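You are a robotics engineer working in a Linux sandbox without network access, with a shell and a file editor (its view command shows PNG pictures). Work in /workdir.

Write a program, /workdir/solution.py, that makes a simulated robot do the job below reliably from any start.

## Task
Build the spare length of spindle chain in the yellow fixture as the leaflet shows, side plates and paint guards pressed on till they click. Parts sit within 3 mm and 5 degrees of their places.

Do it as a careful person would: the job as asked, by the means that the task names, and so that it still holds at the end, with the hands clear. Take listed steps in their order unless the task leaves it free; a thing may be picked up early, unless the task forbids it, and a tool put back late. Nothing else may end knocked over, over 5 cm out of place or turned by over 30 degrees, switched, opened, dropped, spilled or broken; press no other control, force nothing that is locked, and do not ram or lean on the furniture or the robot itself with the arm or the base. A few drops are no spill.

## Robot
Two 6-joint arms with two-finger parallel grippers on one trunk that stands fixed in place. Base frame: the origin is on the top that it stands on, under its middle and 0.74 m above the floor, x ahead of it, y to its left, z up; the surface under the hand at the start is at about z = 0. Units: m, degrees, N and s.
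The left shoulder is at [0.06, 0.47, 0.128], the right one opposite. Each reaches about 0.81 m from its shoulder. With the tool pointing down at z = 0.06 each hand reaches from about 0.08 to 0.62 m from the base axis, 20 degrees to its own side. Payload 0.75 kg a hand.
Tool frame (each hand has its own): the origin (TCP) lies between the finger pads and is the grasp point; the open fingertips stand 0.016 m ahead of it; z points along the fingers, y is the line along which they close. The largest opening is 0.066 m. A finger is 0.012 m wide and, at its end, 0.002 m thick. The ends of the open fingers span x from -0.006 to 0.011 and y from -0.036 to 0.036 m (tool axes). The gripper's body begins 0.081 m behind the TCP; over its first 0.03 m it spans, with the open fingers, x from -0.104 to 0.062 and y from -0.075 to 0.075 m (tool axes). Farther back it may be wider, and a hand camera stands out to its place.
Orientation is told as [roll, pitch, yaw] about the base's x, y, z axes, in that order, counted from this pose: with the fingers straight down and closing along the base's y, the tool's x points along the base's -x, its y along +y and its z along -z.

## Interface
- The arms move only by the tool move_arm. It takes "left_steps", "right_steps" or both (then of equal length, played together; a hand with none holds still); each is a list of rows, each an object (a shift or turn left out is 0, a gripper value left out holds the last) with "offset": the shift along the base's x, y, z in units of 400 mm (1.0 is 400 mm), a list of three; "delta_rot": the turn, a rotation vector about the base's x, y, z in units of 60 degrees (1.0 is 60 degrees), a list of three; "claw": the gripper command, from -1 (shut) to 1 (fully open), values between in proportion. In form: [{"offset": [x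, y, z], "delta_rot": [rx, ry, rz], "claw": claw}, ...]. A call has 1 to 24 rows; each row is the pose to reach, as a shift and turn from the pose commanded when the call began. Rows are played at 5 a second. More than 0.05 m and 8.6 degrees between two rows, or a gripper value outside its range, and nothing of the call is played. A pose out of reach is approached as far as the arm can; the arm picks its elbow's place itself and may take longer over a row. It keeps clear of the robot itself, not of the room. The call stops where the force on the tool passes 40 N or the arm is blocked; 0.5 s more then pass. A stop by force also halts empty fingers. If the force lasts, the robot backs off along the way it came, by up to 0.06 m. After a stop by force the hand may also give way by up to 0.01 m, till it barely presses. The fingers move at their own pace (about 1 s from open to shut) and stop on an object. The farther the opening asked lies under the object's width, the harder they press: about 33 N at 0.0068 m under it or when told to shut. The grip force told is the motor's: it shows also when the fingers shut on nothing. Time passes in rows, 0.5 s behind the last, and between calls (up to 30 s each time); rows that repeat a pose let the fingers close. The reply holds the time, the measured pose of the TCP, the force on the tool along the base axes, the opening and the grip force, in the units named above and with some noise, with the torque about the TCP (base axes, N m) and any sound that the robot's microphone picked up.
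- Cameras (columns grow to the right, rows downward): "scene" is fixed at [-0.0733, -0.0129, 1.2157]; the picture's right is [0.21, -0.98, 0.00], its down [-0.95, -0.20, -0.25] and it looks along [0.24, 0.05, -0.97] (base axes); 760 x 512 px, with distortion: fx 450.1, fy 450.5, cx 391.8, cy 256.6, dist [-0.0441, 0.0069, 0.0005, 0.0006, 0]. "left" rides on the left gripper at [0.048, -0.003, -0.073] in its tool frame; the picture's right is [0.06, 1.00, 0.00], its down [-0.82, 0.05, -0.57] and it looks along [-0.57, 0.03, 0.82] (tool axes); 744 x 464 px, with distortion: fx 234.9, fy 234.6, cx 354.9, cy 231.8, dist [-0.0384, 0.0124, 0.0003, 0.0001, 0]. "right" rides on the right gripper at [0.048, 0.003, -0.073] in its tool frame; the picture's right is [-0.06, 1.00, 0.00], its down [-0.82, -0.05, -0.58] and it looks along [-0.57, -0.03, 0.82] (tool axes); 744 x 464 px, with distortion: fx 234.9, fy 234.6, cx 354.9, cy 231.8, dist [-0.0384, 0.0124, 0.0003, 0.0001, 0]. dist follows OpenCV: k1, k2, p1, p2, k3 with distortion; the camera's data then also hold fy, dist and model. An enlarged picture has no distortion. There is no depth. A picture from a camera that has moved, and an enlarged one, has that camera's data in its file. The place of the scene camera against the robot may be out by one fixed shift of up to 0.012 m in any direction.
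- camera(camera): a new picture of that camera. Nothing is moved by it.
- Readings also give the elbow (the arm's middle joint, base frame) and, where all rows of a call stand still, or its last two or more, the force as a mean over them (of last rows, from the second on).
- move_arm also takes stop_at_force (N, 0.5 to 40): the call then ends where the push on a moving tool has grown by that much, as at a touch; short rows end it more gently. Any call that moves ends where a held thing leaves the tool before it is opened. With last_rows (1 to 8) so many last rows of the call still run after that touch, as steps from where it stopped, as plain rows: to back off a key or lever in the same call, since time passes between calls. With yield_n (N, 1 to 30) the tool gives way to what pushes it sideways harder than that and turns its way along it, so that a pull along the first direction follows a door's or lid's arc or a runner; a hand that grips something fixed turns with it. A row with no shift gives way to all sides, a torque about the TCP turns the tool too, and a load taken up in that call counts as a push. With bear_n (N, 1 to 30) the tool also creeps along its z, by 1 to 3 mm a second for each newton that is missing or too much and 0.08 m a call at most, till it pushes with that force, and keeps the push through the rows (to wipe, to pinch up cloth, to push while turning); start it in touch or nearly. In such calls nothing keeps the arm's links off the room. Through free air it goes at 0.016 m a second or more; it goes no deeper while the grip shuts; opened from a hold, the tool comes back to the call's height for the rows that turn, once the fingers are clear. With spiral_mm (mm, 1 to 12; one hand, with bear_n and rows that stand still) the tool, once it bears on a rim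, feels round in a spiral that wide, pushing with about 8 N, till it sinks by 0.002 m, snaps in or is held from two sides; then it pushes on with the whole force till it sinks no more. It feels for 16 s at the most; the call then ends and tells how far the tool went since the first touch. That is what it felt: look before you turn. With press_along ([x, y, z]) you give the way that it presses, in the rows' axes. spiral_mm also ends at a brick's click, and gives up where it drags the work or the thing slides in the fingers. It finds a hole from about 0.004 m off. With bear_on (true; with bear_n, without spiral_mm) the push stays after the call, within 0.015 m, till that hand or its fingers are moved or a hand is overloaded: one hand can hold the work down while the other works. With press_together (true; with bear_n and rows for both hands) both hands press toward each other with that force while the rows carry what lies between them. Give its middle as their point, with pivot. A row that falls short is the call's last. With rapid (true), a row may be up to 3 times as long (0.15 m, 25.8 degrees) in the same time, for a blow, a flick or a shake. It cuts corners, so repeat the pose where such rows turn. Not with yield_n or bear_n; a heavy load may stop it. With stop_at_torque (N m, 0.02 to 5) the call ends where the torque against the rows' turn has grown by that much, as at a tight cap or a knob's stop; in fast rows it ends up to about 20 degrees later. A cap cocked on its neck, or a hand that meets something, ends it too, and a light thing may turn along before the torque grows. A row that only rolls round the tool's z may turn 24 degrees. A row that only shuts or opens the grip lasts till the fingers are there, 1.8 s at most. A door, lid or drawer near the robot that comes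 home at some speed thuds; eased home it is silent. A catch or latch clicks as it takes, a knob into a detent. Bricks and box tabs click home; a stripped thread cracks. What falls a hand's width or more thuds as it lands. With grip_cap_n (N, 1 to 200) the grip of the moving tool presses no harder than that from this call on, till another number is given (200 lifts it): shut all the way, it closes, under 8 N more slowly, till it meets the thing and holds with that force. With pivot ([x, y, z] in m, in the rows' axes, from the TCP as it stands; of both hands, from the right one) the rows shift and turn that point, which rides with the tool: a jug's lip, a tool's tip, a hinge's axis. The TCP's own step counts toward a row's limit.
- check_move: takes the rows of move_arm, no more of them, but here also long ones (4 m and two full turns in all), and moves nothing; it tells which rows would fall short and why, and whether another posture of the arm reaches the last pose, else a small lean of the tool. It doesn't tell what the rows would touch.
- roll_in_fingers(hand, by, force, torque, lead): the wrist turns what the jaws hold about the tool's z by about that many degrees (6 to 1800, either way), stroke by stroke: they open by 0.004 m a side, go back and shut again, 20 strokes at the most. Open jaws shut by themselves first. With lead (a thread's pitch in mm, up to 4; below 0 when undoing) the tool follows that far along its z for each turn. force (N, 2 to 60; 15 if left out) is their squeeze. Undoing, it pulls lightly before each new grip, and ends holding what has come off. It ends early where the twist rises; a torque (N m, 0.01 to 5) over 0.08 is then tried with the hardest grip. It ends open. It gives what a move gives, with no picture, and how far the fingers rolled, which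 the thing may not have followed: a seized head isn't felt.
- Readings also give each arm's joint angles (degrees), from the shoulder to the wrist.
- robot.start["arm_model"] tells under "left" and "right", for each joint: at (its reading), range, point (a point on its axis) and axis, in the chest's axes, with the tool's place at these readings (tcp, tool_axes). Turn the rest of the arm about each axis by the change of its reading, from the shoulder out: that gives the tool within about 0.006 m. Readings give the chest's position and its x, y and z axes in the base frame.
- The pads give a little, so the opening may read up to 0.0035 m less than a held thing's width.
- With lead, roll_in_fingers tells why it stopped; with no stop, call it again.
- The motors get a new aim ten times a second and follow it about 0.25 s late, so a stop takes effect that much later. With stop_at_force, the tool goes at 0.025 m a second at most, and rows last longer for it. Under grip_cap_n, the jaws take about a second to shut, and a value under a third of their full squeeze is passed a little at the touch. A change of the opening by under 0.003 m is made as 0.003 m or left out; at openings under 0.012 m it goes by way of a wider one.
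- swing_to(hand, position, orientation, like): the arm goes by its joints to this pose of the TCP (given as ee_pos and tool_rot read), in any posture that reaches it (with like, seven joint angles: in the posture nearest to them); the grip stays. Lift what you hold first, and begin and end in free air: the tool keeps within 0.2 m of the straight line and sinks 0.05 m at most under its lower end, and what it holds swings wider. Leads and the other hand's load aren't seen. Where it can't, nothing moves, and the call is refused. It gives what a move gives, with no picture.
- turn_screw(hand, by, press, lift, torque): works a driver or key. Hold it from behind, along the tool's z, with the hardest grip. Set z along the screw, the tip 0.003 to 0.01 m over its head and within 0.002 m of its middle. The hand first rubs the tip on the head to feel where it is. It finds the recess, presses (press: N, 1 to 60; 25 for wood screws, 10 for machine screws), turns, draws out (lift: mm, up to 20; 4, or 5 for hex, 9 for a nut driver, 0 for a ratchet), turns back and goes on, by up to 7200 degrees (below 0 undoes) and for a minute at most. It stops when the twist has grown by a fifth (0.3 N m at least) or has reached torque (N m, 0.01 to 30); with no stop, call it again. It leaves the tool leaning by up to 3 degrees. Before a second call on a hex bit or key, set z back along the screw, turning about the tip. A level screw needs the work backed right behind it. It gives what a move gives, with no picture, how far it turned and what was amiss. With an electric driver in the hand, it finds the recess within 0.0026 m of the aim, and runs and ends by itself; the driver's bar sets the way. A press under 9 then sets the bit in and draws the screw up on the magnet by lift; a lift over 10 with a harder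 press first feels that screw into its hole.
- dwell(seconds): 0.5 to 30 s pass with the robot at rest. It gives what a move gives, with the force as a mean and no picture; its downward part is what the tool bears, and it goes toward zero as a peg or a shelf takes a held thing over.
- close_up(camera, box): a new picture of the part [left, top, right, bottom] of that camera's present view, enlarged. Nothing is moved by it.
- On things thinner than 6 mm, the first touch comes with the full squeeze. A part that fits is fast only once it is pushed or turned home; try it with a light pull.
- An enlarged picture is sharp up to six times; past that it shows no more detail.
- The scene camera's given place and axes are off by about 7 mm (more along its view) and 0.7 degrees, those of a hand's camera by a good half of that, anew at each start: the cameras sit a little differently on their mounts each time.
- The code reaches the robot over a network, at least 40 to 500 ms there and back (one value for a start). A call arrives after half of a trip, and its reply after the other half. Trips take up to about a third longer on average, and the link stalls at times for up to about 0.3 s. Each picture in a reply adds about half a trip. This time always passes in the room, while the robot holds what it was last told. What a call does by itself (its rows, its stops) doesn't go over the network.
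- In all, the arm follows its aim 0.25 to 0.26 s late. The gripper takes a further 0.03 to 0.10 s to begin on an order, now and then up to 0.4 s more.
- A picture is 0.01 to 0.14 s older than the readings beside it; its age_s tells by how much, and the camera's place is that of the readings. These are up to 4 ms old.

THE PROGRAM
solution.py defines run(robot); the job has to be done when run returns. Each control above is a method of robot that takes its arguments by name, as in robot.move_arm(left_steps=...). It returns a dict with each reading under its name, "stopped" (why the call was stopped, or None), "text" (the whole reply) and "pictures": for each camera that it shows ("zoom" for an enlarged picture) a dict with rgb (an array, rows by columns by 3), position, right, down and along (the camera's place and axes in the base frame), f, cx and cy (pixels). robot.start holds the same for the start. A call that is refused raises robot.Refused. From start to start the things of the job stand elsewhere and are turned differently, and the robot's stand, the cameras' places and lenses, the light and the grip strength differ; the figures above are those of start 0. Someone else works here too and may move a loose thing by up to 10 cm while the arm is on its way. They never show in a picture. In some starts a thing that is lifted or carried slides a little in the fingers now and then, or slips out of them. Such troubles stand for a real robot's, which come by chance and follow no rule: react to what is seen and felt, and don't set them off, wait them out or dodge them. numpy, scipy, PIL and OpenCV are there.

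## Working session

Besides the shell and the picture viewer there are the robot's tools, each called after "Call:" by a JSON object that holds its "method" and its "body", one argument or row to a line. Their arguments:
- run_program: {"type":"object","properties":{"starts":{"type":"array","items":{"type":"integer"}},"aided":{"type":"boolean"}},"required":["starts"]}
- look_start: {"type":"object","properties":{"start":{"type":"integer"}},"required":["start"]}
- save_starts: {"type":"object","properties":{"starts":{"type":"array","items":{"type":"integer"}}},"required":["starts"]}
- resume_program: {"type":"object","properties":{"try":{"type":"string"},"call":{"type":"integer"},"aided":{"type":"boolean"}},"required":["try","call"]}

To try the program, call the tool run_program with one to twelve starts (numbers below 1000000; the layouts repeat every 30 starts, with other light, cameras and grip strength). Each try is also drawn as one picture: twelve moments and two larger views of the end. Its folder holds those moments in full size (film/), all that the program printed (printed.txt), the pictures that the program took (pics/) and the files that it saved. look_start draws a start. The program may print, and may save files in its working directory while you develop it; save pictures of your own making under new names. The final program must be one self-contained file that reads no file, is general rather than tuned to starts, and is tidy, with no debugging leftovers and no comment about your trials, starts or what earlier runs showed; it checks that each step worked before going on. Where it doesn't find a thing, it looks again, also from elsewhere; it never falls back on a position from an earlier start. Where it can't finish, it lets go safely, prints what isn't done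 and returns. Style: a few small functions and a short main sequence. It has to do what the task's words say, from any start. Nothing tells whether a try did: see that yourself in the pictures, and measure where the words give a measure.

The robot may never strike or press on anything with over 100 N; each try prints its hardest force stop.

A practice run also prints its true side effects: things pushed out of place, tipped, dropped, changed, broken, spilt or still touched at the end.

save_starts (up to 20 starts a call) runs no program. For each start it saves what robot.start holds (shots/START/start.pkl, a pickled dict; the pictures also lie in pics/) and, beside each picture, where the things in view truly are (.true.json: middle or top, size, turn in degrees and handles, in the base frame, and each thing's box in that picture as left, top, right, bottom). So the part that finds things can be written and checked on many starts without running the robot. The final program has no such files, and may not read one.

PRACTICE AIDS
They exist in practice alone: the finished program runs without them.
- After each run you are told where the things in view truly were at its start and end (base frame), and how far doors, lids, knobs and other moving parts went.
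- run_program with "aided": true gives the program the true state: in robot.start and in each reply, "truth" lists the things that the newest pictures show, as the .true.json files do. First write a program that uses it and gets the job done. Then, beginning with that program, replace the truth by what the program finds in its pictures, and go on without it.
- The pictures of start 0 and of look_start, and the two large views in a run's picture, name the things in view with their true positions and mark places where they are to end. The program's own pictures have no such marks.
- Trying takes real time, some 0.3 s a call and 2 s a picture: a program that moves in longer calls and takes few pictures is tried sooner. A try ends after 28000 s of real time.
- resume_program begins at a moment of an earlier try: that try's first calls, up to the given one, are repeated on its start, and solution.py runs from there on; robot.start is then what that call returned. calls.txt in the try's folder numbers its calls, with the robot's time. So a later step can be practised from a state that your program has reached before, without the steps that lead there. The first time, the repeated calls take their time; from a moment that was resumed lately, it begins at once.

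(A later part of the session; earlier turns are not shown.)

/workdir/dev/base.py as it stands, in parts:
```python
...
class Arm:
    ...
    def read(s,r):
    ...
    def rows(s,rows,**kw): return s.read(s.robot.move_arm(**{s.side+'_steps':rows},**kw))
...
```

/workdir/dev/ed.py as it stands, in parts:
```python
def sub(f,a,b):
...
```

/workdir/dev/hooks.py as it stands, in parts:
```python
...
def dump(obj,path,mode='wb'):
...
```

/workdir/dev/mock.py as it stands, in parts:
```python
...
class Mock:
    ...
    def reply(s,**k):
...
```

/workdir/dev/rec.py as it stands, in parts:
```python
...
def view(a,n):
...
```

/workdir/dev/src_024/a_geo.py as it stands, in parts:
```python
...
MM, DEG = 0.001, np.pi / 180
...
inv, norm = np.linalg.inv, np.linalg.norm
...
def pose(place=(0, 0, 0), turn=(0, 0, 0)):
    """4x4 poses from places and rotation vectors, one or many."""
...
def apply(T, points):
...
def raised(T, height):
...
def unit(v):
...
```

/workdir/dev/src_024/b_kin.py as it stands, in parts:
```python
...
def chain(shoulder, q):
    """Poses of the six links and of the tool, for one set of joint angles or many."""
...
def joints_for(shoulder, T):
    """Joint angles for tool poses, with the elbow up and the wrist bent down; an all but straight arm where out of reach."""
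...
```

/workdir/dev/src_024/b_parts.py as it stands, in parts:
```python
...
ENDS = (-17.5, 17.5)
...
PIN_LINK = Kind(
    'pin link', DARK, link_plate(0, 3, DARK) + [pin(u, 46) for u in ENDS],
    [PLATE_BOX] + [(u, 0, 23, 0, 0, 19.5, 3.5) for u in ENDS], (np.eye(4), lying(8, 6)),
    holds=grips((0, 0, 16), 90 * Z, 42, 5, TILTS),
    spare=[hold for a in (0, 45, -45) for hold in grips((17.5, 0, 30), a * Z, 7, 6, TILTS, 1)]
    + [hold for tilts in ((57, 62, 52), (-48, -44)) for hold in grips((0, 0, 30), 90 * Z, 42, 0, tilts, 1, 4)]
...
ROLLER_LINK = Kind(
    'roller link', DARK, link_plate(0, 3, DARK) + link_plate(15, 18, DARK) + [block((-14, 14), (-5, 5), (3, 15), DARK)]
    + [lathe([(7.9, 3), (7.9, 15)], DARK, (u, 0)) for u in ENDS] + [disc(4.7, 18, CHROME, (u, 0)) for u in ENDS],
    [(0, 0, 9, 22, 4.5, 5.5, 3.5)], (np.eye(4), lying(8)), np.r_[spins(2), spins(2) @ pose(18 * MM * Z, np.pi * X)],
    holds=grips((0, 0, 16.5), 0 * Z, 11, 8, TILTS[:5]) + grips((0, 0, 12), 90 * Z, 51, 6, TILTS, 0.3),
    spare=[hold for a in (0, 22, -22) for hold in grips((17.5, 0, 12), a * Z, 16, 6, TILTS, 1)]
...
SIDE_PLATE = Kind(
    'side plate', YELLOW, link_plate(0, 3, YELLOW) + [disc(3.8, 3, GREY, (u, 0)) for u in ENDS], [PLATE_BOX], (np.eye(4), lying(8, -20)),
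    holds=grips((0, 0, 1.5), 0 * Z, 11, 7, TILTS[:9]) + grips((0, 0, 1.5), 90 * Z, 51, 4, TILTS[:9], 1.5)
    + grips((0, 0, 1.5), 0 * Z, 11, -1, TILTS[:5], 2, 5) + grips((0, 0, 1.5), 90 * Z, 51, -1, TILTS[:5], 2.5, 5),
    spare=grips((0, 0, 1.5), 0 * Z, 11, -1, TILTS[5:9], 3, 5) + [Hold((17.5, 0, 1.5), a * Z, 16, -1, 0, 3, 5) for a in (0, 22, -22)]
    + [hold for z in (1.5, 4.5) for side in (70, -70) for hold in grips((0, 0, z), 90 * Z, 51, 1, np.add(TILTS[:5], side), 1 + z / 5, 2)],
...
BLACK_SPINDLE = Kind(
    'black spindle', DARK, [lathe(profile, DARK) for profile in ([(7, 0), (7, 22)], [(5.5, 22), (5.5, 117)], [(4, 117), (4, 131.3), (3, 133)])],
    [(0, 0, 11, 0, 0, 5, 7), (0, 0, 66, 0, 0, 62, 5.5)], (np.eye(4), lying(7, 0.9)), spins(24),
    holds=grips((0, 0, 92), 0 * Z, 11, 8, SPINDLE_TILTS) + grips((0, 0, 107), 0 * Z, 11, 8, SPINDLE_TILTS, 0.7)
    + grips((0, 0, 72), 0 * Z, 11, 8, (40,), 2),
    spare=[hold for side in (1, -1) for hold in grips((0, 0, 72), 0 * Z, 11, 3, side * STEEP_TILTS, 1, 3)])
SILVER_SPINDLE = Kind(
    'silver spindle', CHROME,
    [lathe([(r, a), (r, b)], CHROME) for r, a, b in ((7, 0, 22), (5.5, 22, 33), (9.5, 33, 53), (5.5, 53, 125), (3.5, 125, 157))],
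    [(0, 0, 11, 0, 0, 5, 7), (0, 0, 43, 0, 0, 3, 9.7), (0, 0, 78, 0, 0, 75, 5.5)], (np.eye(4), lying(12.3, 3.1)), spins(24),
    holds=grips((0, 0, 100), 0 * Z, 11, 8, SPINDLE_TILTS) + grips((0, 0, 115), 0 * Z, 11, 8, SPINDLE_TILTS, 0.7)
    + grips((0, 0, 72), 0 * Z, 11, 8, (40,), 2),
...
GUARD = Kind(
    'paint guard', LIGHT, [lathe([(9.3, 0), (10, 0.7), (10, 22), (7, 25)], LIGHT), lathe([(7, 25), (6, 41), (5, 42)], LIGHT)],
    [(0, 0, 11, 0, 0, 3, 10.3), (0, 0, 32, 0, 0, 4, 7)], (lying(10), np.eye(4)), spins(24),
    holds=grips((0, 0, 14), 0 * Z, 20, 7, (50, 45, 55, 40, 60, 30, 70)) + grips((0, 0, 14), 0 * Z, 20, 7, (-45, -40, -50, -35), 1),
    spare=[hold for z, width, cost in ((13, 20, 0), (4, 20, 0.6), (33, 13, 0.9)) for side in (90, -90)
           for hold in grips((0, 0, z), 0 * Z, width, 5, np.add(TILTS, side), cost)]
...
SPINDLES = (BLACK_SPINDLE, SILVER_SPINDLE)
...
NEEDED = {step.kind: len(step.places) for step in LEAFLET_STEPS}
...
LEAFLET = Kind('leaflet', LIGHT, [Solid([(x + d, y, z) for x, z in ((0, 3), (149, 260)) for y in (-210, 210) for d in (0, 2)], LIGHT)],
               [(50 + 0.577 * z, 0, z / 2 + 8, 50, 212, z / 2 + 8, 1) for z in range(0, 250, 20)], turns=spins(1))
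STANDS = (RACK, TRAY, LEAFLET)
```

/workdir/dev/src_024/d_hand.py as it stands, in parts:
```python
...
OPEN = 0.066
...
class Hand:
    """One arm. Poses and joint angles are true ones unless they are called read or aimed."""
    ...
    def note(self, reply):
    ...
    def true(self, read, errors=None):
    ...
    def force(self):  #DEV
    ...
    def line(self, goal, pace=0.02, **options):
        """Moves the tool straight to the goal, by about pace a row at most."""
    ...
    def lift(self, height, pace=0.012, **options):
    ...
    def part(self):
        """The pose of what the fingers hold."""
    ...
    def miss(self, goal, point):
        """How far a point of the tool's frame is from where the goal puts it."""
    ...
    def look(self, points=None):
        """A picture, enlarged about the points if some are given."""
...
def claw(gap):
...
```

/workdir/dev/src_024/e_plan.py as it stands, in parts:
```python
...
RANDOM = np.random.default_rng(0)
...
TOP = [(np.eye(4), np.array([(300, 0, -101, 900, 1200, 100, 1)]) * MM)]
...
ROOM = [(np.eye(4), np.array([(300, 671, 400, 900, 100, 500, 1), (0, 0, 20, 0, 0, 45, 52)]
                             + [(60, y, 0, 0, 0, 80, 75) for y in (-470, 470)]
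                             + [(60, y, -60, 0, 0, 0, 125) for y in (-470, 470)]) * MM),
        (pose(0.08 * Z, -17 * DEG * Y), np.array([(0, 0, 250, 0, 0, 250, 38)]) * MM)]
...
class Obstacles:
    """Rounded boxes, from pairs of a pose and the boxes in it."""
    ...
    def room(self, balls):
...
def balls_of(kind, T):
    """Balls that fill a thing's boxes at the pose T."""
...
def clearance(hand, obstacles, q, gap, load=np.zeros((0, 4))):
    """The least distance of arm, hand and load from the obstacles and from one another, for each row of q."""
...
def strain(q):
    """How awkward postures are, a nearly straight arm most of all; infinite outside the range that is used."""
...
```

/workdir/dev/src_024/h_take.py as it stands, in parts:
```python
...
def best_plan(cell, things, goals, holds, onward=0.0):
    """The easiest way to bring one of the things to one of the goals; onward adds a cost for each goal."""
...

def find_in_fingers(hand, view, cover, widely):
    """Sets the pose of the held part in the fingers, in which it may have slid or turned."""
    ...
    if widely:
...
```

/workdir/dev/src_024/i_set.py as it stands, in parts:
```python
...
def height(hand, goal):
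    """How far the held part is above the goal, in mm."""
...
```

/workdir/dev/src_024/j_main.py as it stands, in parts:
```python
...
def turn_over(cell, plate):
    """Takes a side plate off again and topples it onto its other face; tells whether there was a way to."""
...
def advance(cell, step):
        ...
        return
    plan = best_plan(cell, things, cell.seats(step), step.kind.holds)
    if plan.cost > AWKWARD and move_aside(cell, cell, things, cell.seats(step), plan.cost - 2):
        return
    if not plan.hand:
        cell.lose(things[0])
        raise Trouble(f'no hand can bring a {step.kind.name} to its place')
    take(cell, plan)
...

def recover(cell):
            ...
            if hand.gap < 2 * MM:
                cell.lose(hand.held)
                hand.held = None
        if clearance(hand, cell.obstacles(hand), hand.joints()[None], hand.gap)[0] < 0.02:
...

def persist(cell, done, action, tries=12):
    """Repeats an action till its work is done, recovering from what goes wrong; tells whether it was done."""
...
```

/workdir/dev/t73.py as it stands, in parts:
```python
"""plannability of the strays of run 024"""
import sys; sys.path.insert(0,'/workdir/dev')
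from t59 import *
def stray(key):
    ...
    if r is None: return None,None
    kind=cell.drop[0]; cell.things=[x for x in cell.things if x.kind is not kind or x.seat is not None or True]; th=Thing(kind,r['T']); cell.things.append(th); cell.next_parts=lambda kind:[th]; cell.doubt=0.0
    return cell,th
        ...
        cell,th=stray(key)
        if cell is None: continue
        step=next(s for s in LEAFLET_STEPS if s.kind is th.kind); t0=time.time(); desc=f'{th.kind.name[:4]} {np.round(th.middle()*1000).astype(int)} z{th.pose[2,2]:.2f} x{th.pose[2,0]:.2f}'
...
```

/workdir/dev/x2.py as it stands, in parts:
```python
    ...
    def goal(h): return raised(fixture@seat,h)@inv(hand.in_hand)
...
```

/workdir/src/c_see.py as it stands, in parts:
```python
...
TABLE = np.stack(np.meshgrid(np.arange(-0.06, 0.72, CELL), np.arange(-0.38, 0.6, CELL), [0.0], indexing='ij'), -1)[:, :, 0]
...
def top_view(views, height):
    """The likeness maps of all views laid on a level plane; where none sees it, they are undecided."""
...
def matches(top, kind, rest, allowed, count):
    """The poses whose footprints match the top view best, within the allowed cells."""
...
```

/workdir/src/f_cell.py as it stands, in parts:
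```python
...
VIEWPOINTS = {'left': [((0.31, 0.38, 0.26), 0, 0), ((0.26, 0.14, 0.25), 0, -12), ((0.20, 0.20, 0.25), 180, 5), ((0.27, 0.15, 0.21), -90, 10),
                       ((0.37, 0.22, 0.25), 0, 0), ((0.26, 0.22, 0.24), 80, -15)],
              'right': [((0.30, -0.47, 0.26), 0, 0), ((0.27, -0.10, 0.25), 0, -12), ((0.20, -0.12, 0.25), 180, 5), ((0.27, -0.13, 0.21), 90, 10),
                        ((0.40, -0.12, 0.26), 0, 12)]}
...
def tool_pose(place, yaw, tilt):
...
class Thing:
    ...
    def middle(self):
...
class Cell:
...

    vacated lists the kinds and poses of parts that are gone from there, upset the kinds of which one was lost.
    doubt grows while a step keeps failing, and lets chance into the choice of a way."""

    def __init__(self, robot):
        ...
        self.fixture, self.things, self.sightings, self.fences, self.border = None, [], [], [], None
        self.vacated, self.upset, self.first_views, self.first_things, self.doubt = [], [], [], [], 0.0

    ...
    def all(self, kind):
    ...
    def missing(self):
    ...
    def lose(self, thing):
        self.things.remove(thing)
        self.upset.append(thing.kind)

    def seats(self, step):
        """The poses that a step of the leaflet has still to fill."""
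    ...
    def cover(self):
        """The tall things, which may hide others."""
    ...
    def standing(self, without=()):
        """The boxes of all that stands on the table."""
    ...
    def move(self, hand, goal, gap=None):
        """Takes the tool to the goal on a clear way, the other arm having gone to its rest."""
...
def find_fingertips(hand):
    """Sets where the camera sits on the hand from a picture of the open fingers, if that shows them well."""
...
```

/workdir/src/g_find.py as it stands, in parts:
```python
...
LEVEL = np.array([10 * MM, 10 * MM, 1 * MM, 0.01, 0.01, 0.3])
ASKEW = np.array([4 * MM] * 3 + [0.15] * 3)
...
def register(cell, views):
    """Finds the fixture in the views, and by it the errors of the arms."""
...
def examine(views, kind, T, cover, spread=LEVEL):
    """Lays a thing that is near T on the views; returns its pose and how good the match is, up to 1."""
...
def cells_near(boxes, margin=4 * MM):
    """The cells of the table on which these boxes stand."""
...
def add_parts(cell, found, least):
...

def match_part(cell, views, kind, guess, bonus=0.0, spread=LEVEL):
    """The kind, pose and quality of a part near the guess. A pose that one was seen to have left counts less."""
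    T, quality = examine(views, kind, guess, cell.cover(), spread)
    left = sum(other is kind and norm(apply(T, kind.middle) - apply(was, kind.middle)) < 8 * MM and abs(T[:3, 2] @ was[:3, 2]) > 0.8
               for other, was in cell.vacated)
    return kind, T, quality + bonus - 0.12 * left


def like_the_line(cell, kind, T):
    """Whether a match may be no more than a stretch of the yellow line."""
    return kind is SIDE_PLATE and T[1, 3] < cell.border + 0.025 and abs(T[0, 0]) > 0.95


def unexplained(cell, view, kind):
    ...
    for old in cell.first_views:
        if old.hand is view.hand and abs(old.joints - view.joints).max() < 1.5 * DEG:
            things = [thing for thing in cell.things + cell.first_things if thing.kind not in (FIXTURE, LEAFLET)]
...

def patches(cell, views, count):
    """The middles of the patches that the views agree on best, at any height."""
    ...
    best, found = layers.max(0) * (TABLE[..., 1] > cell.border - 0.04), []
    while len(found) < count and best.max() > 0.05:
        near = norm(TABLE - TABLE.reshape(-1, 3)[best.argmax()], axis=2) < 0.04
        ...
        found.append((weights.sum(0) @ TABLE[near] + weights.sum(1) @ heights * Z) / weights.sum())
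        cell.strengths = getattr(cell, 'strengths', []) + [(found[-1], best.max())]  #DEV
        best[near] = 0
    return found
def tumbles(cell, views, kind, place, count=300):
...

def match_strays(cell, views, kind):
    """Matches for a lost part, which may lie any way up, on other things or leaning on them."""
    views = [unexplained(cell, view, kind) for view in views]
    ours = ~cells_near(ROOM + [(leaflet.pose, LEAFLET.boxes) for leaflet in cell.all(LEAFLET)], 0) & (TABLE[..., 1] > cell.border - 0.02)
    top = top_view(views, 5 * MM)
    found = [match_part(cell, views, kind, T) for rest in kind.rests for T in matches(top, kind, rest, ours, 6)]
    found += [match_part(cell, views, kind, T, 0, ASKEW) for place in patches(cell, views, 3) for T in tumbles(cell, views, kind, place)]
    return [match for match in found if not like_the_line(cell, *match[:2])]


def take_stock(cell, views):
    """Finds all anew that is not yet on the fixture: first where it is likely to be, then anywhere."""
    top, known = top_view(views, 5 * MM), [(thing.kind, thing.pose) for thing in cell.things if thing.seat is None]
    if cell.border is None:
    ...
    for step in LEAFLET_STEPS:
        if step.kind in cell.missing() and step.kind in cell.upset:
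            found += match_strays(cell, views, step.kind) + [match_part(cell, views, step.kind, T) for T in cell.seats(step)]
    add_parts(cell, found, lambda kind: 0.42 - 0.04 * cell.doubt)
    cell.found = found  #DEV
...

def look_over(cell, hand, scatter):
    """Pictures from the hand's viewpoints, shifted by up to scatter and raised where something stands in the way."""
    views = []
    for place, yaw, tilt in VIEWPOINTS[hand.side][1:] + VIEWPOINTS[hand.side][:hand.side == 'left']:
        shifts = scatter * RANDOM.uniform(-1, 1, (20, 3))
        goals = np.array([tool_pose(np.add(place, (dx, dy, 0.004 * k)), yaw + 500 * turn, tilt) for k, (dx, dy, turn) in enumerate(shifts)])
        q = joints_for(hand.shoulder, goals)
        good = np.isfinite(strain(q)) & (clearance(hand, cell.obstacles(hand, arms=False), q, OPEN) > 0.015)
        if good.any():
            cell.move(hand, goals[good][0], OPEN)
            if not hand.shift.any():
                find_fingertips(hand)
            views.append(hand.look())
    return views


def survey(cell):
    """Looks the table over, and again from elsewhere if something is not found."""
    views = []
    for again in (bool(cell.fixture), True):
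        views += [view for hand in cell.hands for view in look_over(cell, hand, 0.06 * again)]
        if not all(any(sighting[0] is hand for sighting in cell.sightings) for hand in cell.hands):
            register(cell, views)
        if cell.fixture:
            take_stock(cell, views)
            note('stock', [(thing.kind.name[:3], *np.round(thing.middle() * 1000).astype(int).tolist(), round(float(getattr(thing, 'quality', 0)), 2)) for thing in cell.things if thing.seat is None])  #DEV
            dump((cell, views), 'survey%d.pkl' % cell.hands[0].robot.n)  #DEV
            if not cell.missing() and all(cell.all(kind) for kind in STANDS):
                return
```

```bash
cd /workdir && sed -i "s/th=Thing(kind,r\['T'\]);/th=Thing(kind,r['T']@pose(3*MM*Z,np.pi*X) if kind is SIDE_PLATE and r['T'][2,2]<0 else r['T']);/; s/        if cell is None: continue/        if cell is None or sys.argv[2:] and th.kind is not SIDE_PLATE: continue/" dev/t73.py && (OMP_NUM_THREADS=1 python3 dev/t73.py 0 p >/tmp/o0 2>&1 &) ; OMP_NUM_THREADS=1 timeout 560 python3 dev/t73.py 1 p >/tmp/o1 2>&1; sleep 8; sort /tmp/o0 /tmp/o1
```

```text
103_3 side [ 293 -126    3] z1.00 x-0.01 SET(4.9) 0s
103_6 side [297 -94   9] z0.98 x0.19 SET(3.9) 0s
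105_3 side [ 260 -125   23] z0.99 x-0.01 SET(3.3) 0s
105_6 side [ 212 -129   10] z0.95 x-0.24 SET(5.4) 0s
108_3 side [ 290 -256    8] z0.18 x-0.13 FAIL 3s
90_3 side [307 -85  13] z0.90 x0.40 SET(4.4) 0s
91_2 side [239 -98  19] z0.62 x-0.06 FAIL 3s
91_4 side [310  11   2] z1.00 x-0.03 SET(5.5) 0s
92_3 side [250 -77  20] z1.00 x-0.01 SET(3.7) 0s
93_3 side [ 253 -168   11] z1.00 x-0.02 detour(r,h33,8.4,up1) SET(3.4) 1s
93_6 side [ 223 -127    2] z0.98 x0.07 FAIL 3s
96_3 side [259  -1  20] z0.94 x0.01 SET(4.6) 0s
97_5 side [ 267 -174    2] z0.99 x-0.04 SET(5.0) 0s
99_3 side [ 270 -129   13] z1.00 x0.05 SET(4.5) 0s
99_6 side [ 245 -101   11] z0.94 x-0.34 SET(4.6) 0s
```

```bash
cd /workdir && cat > /tmp/e2.py <<'EOF'
import sys; sys.path.insert(0,'/workdir/dev')
from ed import sub
sub('f_cell.py','''    vacated lists the kinds and poses of parts that are gone from there, upset the kinds of which one was lost.
    doubt grows''','''    vacated lists the kinds and poses of parts that are gone from there; upset tells where one of a kind was last lost.
    first_views and first_things keep the first look over the table, to tell later what has changed.
    doubt grows''')
sub('f_cell.py','self.vacated, self.upset, self.first_views, self.first_things, self.doubt = [], [], [], [], 0.0','self.vacated, self.upset, self.first_views, self.first_things, self.doubt = [], {}, [], [], 0.0')
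sub('f_cell.py','self.upset.append(thing.kind)','self.upset[thing.kind] = thing.middle()')
sub('j_main.py','''                cell.lose(hand.held)
''','''                hand.held.pose = hand.part()
                cell.lose(hand.held)
''')
s=open('/workdir/src/g_find.py').read()
a=s.index('def match_part('); b=s.index('def like_the_line')
sub('g_find.py',s[a:b],'''def match_part(cell, views, kind, guess, bonus=0.0, spread=LEVEL):
    """The kind, pose and quality of a part near the guess. A pose that one was seen to have left counts less.

    A plate's faces look alike, so the upper one is taken for its top."""
    T, quality = examine(views, kind, guess, cell.cover(), spread)
    if kind is SIDE_PLATE and T[2, 2] < 0:
        T = T @ pose(3 * MM * Z, np.pi * X)
    left = sum(other is kind and norm(apply(T, kind.middle) - apply(was, kind.middle)) < 8 * MM and abs(T[:3, 2] @ was[:3, 2]) > 0.8
               for other, was in cell.vacated)
    return kind, T, quality + bonus - 0.12 * left


''')
s=open('/workdir/src/g_find.py').read()
a=s.index('def patches('); b=s.index('    while len(found) < count and best.max() > 0.05')
sub('g_find.py',s[a:b],'''def patches(views, allowed, count):
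    """The middles of the small patches that the views agree on best, at any height."""
    heights = np.arange(0, 64, 7) * MM
    tops = [np.ptp(top_view(views, height), axis=2) for height in heights]
    layers = np.array([cv2.GaussianBlur(top, (0, 0), 3) - cv2.GaussianBlur(top, (0, 0), 15) for top in tops])
    best, found = layers.max(0) * allowed, []
''')
sub('g_find.py',"        cell.strengths = getattr(cell, 'strengths', []) + [(found[-1], best.max())]  #DEV\n","")
s=open('/workdir/src/g_find.py').read()
a=s.index('def match_strays('); b=s.index('def take_stock(')
sub('g_find.py',s[a:b],'''def match_strays(cell, views, kind):
    """Matches for a lost part, which may lie any way up, on other things or leaning on them; it is likelier near where it was lost."""
    views = [unexplained(cell, view, kind) for view in views]
    ours = ~cells_near(ROOM + [(leaflet.pose, LEAFLET.boxes) for leaflet in cell.all(LEAFLET)], 0) & (TABLE[..., 1] > cell.border - 0.02)
    far = norm(TABLE - cell.upset[kind], axis=2) - 0.1 if kind in cell.upset else np.zeros(ours.shape)
    top, places = top_view(views, 5 * MM), patches(views, ours * (1 - 5 * far.clip(0, 0.1)), 3)
    found = [match_part(cell, views, kind, T) for rest in kind.rests for T in matches(top, kind, rest, ours, 6)]
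    found += [match_part(cell, views, kind, T, 0, ASKEW) for place in places for T in tumbles(cell, views, kind, place)]
    return [(kind, T, quality - 1.5 * np.clip(norm((T[:3, 3] - cell.upset.get(kind, T[:3, 3]))[:2]) - 0.1, 0, 0.1))
            for _, T, quality in found if not like_the_line(cell, kind, T)]


''')
sub('g_find.py','''        if step.kind in cell.missing() and step.kind in cell.upset:
            found += match_strays(cell, views, step.kind) + [match_part(cell, views, step.kind, T) for T in cell.seats(step)]
    add_parts(cell, found, lambda kind: 0.42 - 0.04 * cell.doubt)''','''        if step.kind in cell.missing() and (cell.upset or cell.doubt):
            found += match_strays(cell, views, step.kind)
            found += [match_part(cell, views, step.kind, raised(T, height * MM)) for T in cell.seats(step) for height in (0, step.entry)]
    add_parts(cell, found, lambda kind: 0.42 - 0.06 * cell.doubt)''')
s=open('/workdir/src/g_find.py').read()
a=s.index('def look_over(')
sub('g_find.py',s[a:],'''def look_over(cell, hand, scatter):
    """Pictures from where the hand first looked, shifted by up to scatter and raised where something stands in the way."""
    views, first = [], [chain(hand.shoulder, hand.true(view.joints))[-1] for view in cell.first_views if view.hand is hand]
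    for T in first or [tool_pose(*point) for point in VIEWPOINTS[hand.side][1:] + VIEWPOINTS[hand.side][:hand.side == 'left']]:
        shifts = scatter * RANDOM.uniform(-1, 1, (20, 3))
        goals = np.array([pose(T[:3, 3] + (dx, dy, 0.004 * k), 9 * turn * Z) @ pose(-T[:3, 3]) @ T for k, (dx, dy, turn) in enumerate(shifts)])
        q = joints_for(hand.shoulder, goals)
        good = np.isfinite(strain(q)) & (clearance(hand, cell.obstacles(hand, arms=False), q, OPEN) > 0.015)
        if good.any():
            cell.move(hand, goals[good][0], OPEN)
            if not hand.shift.any():
                find_fingertips(hand)
            views.append(hand.look())
    return views


def survey(cell):
    """Looks the table over, and again from elsewhere if something is not found or there is much doubt."""
    views = []
    for scatter in (0, 0.06):
        views += [view for hand in cell.hands for view in look_over(cell, hand, scatter)]
        if not all(any(sighting[0] is hand for sighting in cell.sightings) for hand in cell.hands):
            register(cell, views)
        if cell.fixture and (scatter or cell.doubt < 1):
            take_stock(cell, views)
            if not cell.first_views:
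                cell.first_views, cell.first_things = list(views), [copy(thing) for thing in cell.things]
            note('stock', [(thing.kind.name[:3], *np.round(thing.middle() * 1000).astype(int).tolist(), round(float(getattr(thing, 'quality', 0)), 2)) for thing in cell.things if thing.seat is None])  #DEV
            note('pairs', np.array([min(abs(old.joints - view.joints).max() for old in cell.first_views) / DEG for view in views]))  #DEV
            dump((cell, views), 'survey%d.pkl' % cell.hands[0].robot.n)  #DEV
            if not cell.missing() and all(cell.all(kind) for kind in STANDS):
                return
''')
sub('h_take.py','''def find_in_fingers(''','''def shoves(cell, thing, count=400):
    """Ways, chosen by chance, to push a part towards open ground: their costs and the poses of the shut fingers along them."""
    balls, ground = balls_of(thing.kind, thing.pose), Obstacles(cell.standing([thing]))
    for _ in range(count):
        way, point = unit(RANDOM.normal(size=3) * (1, 1, 0)), balls[RANDOM.integers(len(balls)), :3]
        rooms = ground.room(balls + np.outer(np.linspace(0, 0.03, 7), np.r_[way, 0])[:, None])
        if rooms.min() > max(rooms[0] - 1 * MM, -5.5 * MM):
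            back = ((point - balls[:, :3]) @ way + balls[:, 3])[abs((point - balls[:, :3]) @ np.cross(way, Z)) < 9 * MM].max()
            tips = point + np.outer(np.linspace(-back - 7 * MM, 0.03 - back, 8), way) + 2 * MM * Z
            tools = pose(tips) @ tool_pose(np.zeros(3), RANDOM.uniform(-180, 180), RANDOM.uniform(-25, 25)) @ pose(-16 * MM * Z)
            yield norm(np.cross(thing.middle() - point, way)) / 0.02 - 100 * min(rooms[-1], 0.025), tools


def nudge(cell, thing):
    """Pushes a part that can't be taken where it lies, if there is a way to; it has then to be found anew."""
    ways, obstacles = [], Obstacles(TOP + cell.standing([thing]))
    for (cost, tools), hand in product(shoves(cell, thing), cell.hands):
        q = joints_for(hand.shoulder, np.r_[tools, raised(tools[[0, -1]], 0.02), raised(tools[[0, -1]], 0.045)])
        if np.isfinite(strain(q)).all() and (room := clearance(hand, obstacles, q, 0).min()) > 0:
            ways.append((cost + strain(q).max() + 2 * np.exp(-room / (3 * MM)), hand, tools))
    if ways:
        cost, hand, tools = min(ways, key=lambda way: way[0])
        note('NUDGE', thing.kind.name, hand.side, cost, thing.middle() * 1000, (tools[-1] - tools[0])[:3, 3] * 1000)  #DEV
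        cell.move(hand, raised(tools[0], 0.045), 0)
        hand.line(raised(tools[0], 6 * MM), 0.012)
        for tool in tools[[0, -1]]:
            hand.line(raised(tool, -4 * MM), 0.005, stop_at_force=15)
            note('  pushed', miss=hand.miss(tool, np.zeros(3)) / MM, F=hand.force(), stop=bool(hand.reply['stopped']))  #DEV
        hand.lift(0.045)
    cell.lose(thing)


def find_in_fingers(''')
sub('j_main.py','''    if not plan.hand:
        cell.lose(things[0])
''','''    if not plan.hand:
        nudge(cell, things[0])
''')
sub('j_main.py','''    plan = best_plan(cell, things, cell.seats(step), step.kind.holds)
''','''    for thing in things:
        if sum(kind is thing.kind and norm(apply(T, kind.middle) - thing.middle()) < 0.02 for kind, T in cell.vacated) % 3 == 2:
            cell.vacated.append((thing.kind, thing.pose))
            return nudge(cell, thing)
    plan = best_plan(cell, things, cell.seats(step), step.kind.holds)
''')
sub('j_main.py','tries=12','tries=16')
EOF
python3 /tmp/e2.py && cat > dev/t74.py <<'EOF'
"""nudge plans"""
import sys; sys.path.insert(0,'/workdir/dev')
from t73 import *
for key in sys.argv[1:]:
    cell,th=stray(key); t0=time.time(); ways=[]; obstacles = Obstacles(TOP + cell.standing([th])); n=0
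    for (cost, tools), hand in product(shoves(cell, th), cell.hands):
        q = joints_for(hand.shoulder, np.r_[tools, raised(tools[[0, -1]], 0.02), raised(tools[[0, -1]], 0.045)]); n+=1
        if np.isfinite(strain(q)).all() and (room := clearance(hand, obstacles, q, 0).min()) > 0:
            ways.append((cost + strain(q).max() + 2 * np.exp(-room / (3 * MM)), hand.side, room*1000,np.round((tools[-1] - tools[0])[:3, 3] * 1000)))
    print(key,np.round(th.middle()*1000),'room0 %.1f'%(1000*Obstacles(cell.standing([th])).room(balls_of(th.kind,th.pose))),n,len(ways),min(ways,key=lambda w:w[0],default=None),'%.0fs'%(time.time()-t0))
EOF
python3 dev/t74.py 108_3 91_2 93_6 105_3 92_3 96_3 90_3 99_6 103_6 96_4 92_4 97_3 99_2 96_5
```

```text
108_3 [ 290. -256.    8.] room0 3.6 400 76 (np.float64(-1.4661145236826225), 'right', np.float64(7.062790569663048), array([ 32., -19.,   0.])) 0s
91_2 [239. -98.  19.] room0 -2.8 244 42 (np.float64(0.792076195062852), 'right', np.float64(6.578353109459082), array([ 10., -36.,   0.])) 0s
93_6 [ 223. -127.    2.] room0 3.0 120 33 (np.float64(-0.6365587008063367), 'right', np.float64(4.279197779297829), array([-30.,  21.,   0.])) 0s
105_3 [ 260. -125.   23.] room0 -2.3 406 87 (np.float64(-0.33963660391766715), 'right', np.float64(5.70297256410122), array([ 28., -24.,   0.])) 0s
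92_3 [250. -77.  20.] room0 -1.5 744 446 (np.float64(0.5297894256013654), 'right', np.float64(4.02782543450594), array([-37.,   0.,   0.])) 1s
96_3 [259.  -1.  20.] room0 -3.3 630 396 (np.float64(0.34298268020730216), 'right', np.float64(4.926708181202412), array([ 34., -16.,   0.])) 1s
90_3 [307. -85.  13.] room0 -3.9 414 69 (np.float64(-0.44550757068189023), 'right', np.float64(7.326114577054978), array([11., 35.,  0.])) 0s
99_6 [ 245. -101.   11.] room0 -2.1 148 50 (np.float64(-0.31798011405907567), 'right', np.float64(4.217121404409409), array([-36.,   7.,   0.])) 0s
103_6 [297. -94.   9.] room0 -3.4 416 86 (np.float64(-0.4888607658444507), 'right', np.float64(4.730654783546925), array([ 35., -11.,   0.])) 0s
96_4 [252.  27.  42.] room0 -1.2 648 494 (np.float64(0.2804779402529298), 'left', np.float64(11.032707458734512), array([-27., -26.,   0.])) 1s
92_4 [226. -13.  17.] room0 0.9 446 340 (np.float64(-0.5696908790451409), 'right', np.float64(5.577587176859379), array([-37.,  -1.,   0.])) 0s
97_3 [296. -10.  13.] room0 -0.6 432 209 (np.float64(-0.03618045921628116), 'right', np.float64(6.990085010230541), array([ 31., -20.,   0.])) 0s
99_2 [291. 177.  15.] room0 -1.4 404 123 (np.float64(-0.7704413077923948), 'left', np.float64(6.0285852849483454), array([33., 16.,  0.])) 0s
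96_5 [290. 133.  16.] room0 -1.7 430 90 (np.float64(-0.5765930939724668), 'left', np.float64(5.097110410034657), array([ 34., -13.,   0.])) 0s
```

```bash
cd /workdir && for d in runs/01[6-9]_start* runs/02[0-3]_start*; do [ -f $d/notes.txt ] && awk -v d=$d '/ TAKE /{k=$4" "$5; n++} /TROUBLE/ && (/slip/||/left the/||/stopped/){print d,$1,$2,"take#"n,k,substr($0,index($0,"TROUBLE")+8,70)}' $d/notes.txt; done | sed 's/runs\///' | cut -c1-150
```

```text
017_start14 241 445s take#10 side plate the right arm stopped: stopped in row 5 (right hand): the held thing l
017_start3 213 395s take#9 side plate the right arm stopped: stopped in row 6 (right hand): the held thing l
017_start5 142 274s take#6 roller link the left arm stopped: stopped in row 13 (left hand): the held thing le
017_start8 122 256s take#5 roller link the left arm stopped: stopped in row 6 (left hand): the held thing lef
018_start14 149 256s take#6 roller link the left arm stopped: stopped in row 5 (left hand): the held thing lef
018_start6 36 89s take#1 pin link the left arm stopped: stopped in row 6 (left hand): the held thing lef
018_start6 158 353s take#6 roller link the left arm stopped: stopped in row 6 (left hand): the held thing lef
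021_start32 114 282s take#4 pin link the left arm stopped: stopped in row 6 (left hand): the held thing lef
021_start33 468 969s take#15 silver spindle the right arm stopped: stopped in row 11 (right hand): the force on th
021_start45 656 1316s take#17 silver spindle the right arm stopped: stopped in row 8 (right hand): the held thing l
021_start47 227 493s take#8 roller link the left arm stopped: stopped in row 8 (left hand): the held thing lef
022_start47 278 647s take#9 roller link the left arm stopped: stopped in row 6 (left hand): the held thing lef
022_start49 55 132s take#1 pin link the right arm stopped: stopped in row 5 (right hand): the force on the
022_start49 85 176s take#3 pin link the right arm stopped: stopped in row 5 (right hand): the force on the
023_start68 558 985s take#19 paint guard the right arm stopped: stopped in row 10 (right hand): the held thing 
023_start69 42 99s take#1 pin link the left arm stopped: stopped in row 6 (left hand): the held thing lef
023_start71 163 295s take#6 roller link the left arm stopped: stopped in row 10 (left hand): the held thing le
023_start71 220 411s take#8 roller link the left arm stopped: stopped in row 16 (left hand): the held thing le
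```

```bash
cd /workdir && cat > dev/x13.py <<'EOF'

# ---- practice: own forced drops at random moments, with full recovery
START = int(os.getcwd().split('start')[-1]) if 'start' in os.getcwd() else 0
LUCK = np.random.default_rng(START)
DROPS = {k: int(LUCK.integers(NEEDED[k])) for k in ([PIN_LINK, ROLLER_LINK][START % 2], SIDE_PLATE, [SILVER_SPINDLE, BLACK_SPINDLE, GUARD][START % 3])}
FLIP = [START % 6 == 0]
if FLIP[0]: del DROPS[SIDE_PLATE]
FUSE = [None]
_take, _send, _press = take, Hand.send, press
def take(cell, plan):
    kind = plan.thing.kind; FUSE[0] = None
    if kind in DROPS and sum(t.seat is not None for t in cell.all(kind)) == DROPS[kind] and plan.goal[2, 3] > 0.0115 and abs(plan.goal[0, 3] - cell.fixture.pose[0, 3]) < 0.02:
        FUSE[0] = int(LUCK.integers(5, 52))
    _take(cell, plan)
def send(self, rows, aim, **options):
    if self.held and FUSE[0] is not None and not options:
        FUSE[0] -= len(rows)
        if FUSE[0] < 0:
            k = len(rows) + FUSE[0]; FUSE[0] = None; del DROPS[self.held.kind]; gap = claw(self.gap + 6 * MM)
            _send(self, rows[:k] + [{**r, **gap} for r in (rows[k:] + rows[-1:] * 3)[:3]][:24 - k], None)
            note('DROP', self.held.kind.name, apply(self.part(), self.held.kind.middle) * 1000)
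            _send(self, [{'claw': -1}], None); self.reply = {**self.reply, 'stopped': 'dropped'}; return
    _send(self, rows, aim, **options)
Hand.send = send
def press(cell, thing):
    if FLIP[0] and thing.kind is SIDE_PLATE:
        FLIP[0] = False; note('FLIP', turn_over(cell, thing)); return
    _press(cell, thing)
EOF
python3 src/build.py - && sed -n 80,140p dev/mock.py | tail -30 && timeout 575 python3 dev/mock.py 12 0.004 0 3 | tail
```

```text
1796 lines
                        b=balls_of(t.kind,inv(s.T[h])@t.pose) if len(t.kind.holds) else np.zeros((0,4))
                        b=b[(abs(b[:,0]-.002)<.004+b[:,3]*.5)&(abs(b[:,2]-.008)<.008+b[:,3]*.5)&(abs(b[:,1])<s.gap[h]/2)]
                        if len(b) and (b[:,1]+b[:,3]).max()-(b[:,1]-b[:,3]).min()>g:
                            w=(b[:,1]+b[:,3]).max()-(b[:,1]-b[:,3]).min(); g=min(t.kind.holds+t.kind.spare,key=lambda x:norm(twist(inv(t.pose@t.kind.turns@x.tool)@s.T[h])*[30,30,30,1,1,1],axis=1).min()).width-.001; s.held[h]=(t,inv(s.T[h])@t.pose); break
                    s.gap[h]=g
        if not s.held[h] and len(rows)>8 and s.t>80 and s.R.random()<s.move:
            c=[t for t in s.things if t.kind in NEEDED and s.seat(t) is None]
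            if c: t=min(c,key=lambda t:norm(t.pose[:3,3]-s.T[h][:3,3])); s.lay(t,t.pose[:3,3]*(1,1,0)+np.r_[s.R.uniform(-.06,.06,2),0]); print('MOCK moved',t.kind.name)
        if not s.held[h] and s.gap[h]<.002:
            tip=apply(s.T[h],.016*Z)
            for t in s.things:
                if t.kind in (SIDE_PLATE,GUARD) and s.seat(t) is not None:
                    top=apply(t.pose,t.kind.points[:,2].max()*Z); d=tip-top
                    if d[2]<0 and norm(d[:2])<.008-d[2]*.8 and d[2]>-.06:
                        s.T[h]=s.touch if hasattr(t,'touched') else pose(-d[2]*Z)@s.T[h]; s.touch=s.T[h]; t.touched=1
                        if d[2]<-.015 and not hasattr(t,'snap'): t.snap=1; snd=dict(heard='snap')
        return s.reply(**snd)
def layout(n):
    cell,_=undump(f'/workdir/dev/sv{n}.pkl'); return [Thing(t.kind,t.pose) for t in cell.things],cell.border
if __name__=='__main__':
    n=int(sys.argv[1]); d=f'/tmp/mock_start{n}'; os.system(f'rm -rf {d}; mkdir {d}'); os.chdir(d)
    m=Mock(n%30,*layout(n%30),*[float(a) for a in sys.argv[2:4]],seed=n); t=time.time(); M.run(m)
    print('mock',n,'seated',sum(m.seat(t) is not None for t in m.things),'snapped',sum(hasattr(t,'snap') for t in m.things),'sim %.0fs real %.0fs'%(m.t,time.time()-t))
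MOCK drop pin link
Trying again: the left arm stopped: the held thing left the tool
MOCK drop paint guard
Trying again: the left arm stopped: the held thing left the tool
The chain is built.
mock 12 seated 20 snapped 7 sim 1030s real 255s
```

```bash
cd /workdir && cat > /tmp/e3.py <<'EOF'
import sys; sys.path.insert(0,'/workdir/dev')
from ed import sub
sub('h_take.py','''def shoves(cell''','''def threaded(cell, thing):
    """Whether a part may be on a pin or peg, or in a pocket."""
    holes = apply(inv(cell.fixture.pose) @ thing.pose, np.outer((0, *ENDS), MM * X))
    return abs(thing.pose[2, 2]) > 0.8 and (thing.kind in SPINDLES or (abs(holes[:, :2]) < (0.13, 5 * MM)).all(1).any())


def shoves(cell''')
sub('h_take.py','if rooms.min() > max(rooms[0] - 1 * MM, -5.5 * MM):','if rooms.min() > rooms[0] - 1 * MM and not threaded(cell, thing):')
sub('j_main.py','''        if sum(kind is thing.kind and norm(apply(T, kind.middle) - thing.middle()) < 0.02 for kind, T in cell.vacated) % 3 == 2:
            cell''','''        tried = sum(kind is thing.kind and norm(apply(T, kind.middle) - thing.middle()) < 0.02 for kind, T in cell.vacated)
        if tried % 3 == 2 and not threaded(cell, thing):
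            cell''')
EOF
python3 /tmp/e3.py && python3 src/build.py dev/x13.py && timeout 575 python3 dev/mock.py 12 | tail; grep -h "DROP\|FLIP\|NUDGE\|TROUBLE\|pairs" /tmp/mock_start12/notes.txt | cut -c1-160
```

```text
1831 lines
27 46s pairs [0.0 0.0 0.0 0.0 0.0 0.0 0.0 0.0 0.0 0.0]
80 118s DROP pin link [253.6 -74.1 41.5]
81 119s TROUBLE the left arm stopped: dropped 
237 355s FLIP True
260 401s pairs [0.4 0.3 0.3 0.4 1.7 0.2 0.4 0.3 0.3 0.5]
325 487s NUDGE side plate left -2.34 [102.1 45.2 25.0] [27.2 25.1 0.0]
332 505s TROUBLE no hand can bring a side plate to its place 
355 550s pairs [0.4 0.3 0.3 0.4 1.7 0.2 0.4 0.3 0.3 0.5]
365 567s TROUBLE the fingers missed a side plate 
413 662s pairs [0.4 0.3 0.3 0.4 1.7 0.2 0.4 0.3 0.3 0.5 8.7 9.8 30.6 7.0 32.2 20.7 27.8 21.3 16.4 20.7]
425 681s TROUBLE a side plate sits askew in the fingers 
443 708s TROUBLE the fingers missed a side plate 
490 797s pairs [0.4 0.3 0.3 0.4 1.7 0.2 0.4 0.3 0.3 0.5 13.1 33.6 6.7 11.6 18.5 17.4 9.4 23.6 9.3 12.8]
500 811s TROUBLE the fingers missed a side plate 
546 897s pairs [0.4 0.3 0.3 0.4 1.7 0.2 0.4 0.3 0.3 0.5 16.9 34.4 14.8 16.4 33.8 3.5 18.4 9.7 7.2 26.6]
546 897s NUDGE side plate left -2.03 [311.3 358.5 5.5] [27.1 25.2 0.0]
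574 958s pairs [0.4 0.3 0.3 0.4 1.7 0.2 0.4 0.3 0.3 0.5]
578 966s TROUBLE a side plate is not where it was 
601 1011s pairs [0.4 0.3 0.3 0.4 1.7 0.2 0.4 0.3 0.3 0.5]
611 1025s TROUBLE the fingers missed a side plate 
656 1113s pairs [0.4 0.3 0.3 0.4 1.7 0.2 0.4 0.3 0.3 0.5 11.2 7.1 22.9 10.6 26.6 11.5 13.3 6.2 20.9 19.7]
656 1113s NUDGE side plate left -2.15 [311.7 358.3 9.1] [18.4 32.1 0.0]
```

```bash
cd /workdir && sed -i 's/abs(old.joints - view.joints).max() < 1.5 \* DEG/abs(old.joints - view.joints).max() < 3 * DEG/' src/g_find.py && python3 src/build.py dev/x13.py && rm -rf dev/src_025 && cp -r src dev/src_025 && python3 -c "import solution"
```

```text
1831 lines
```

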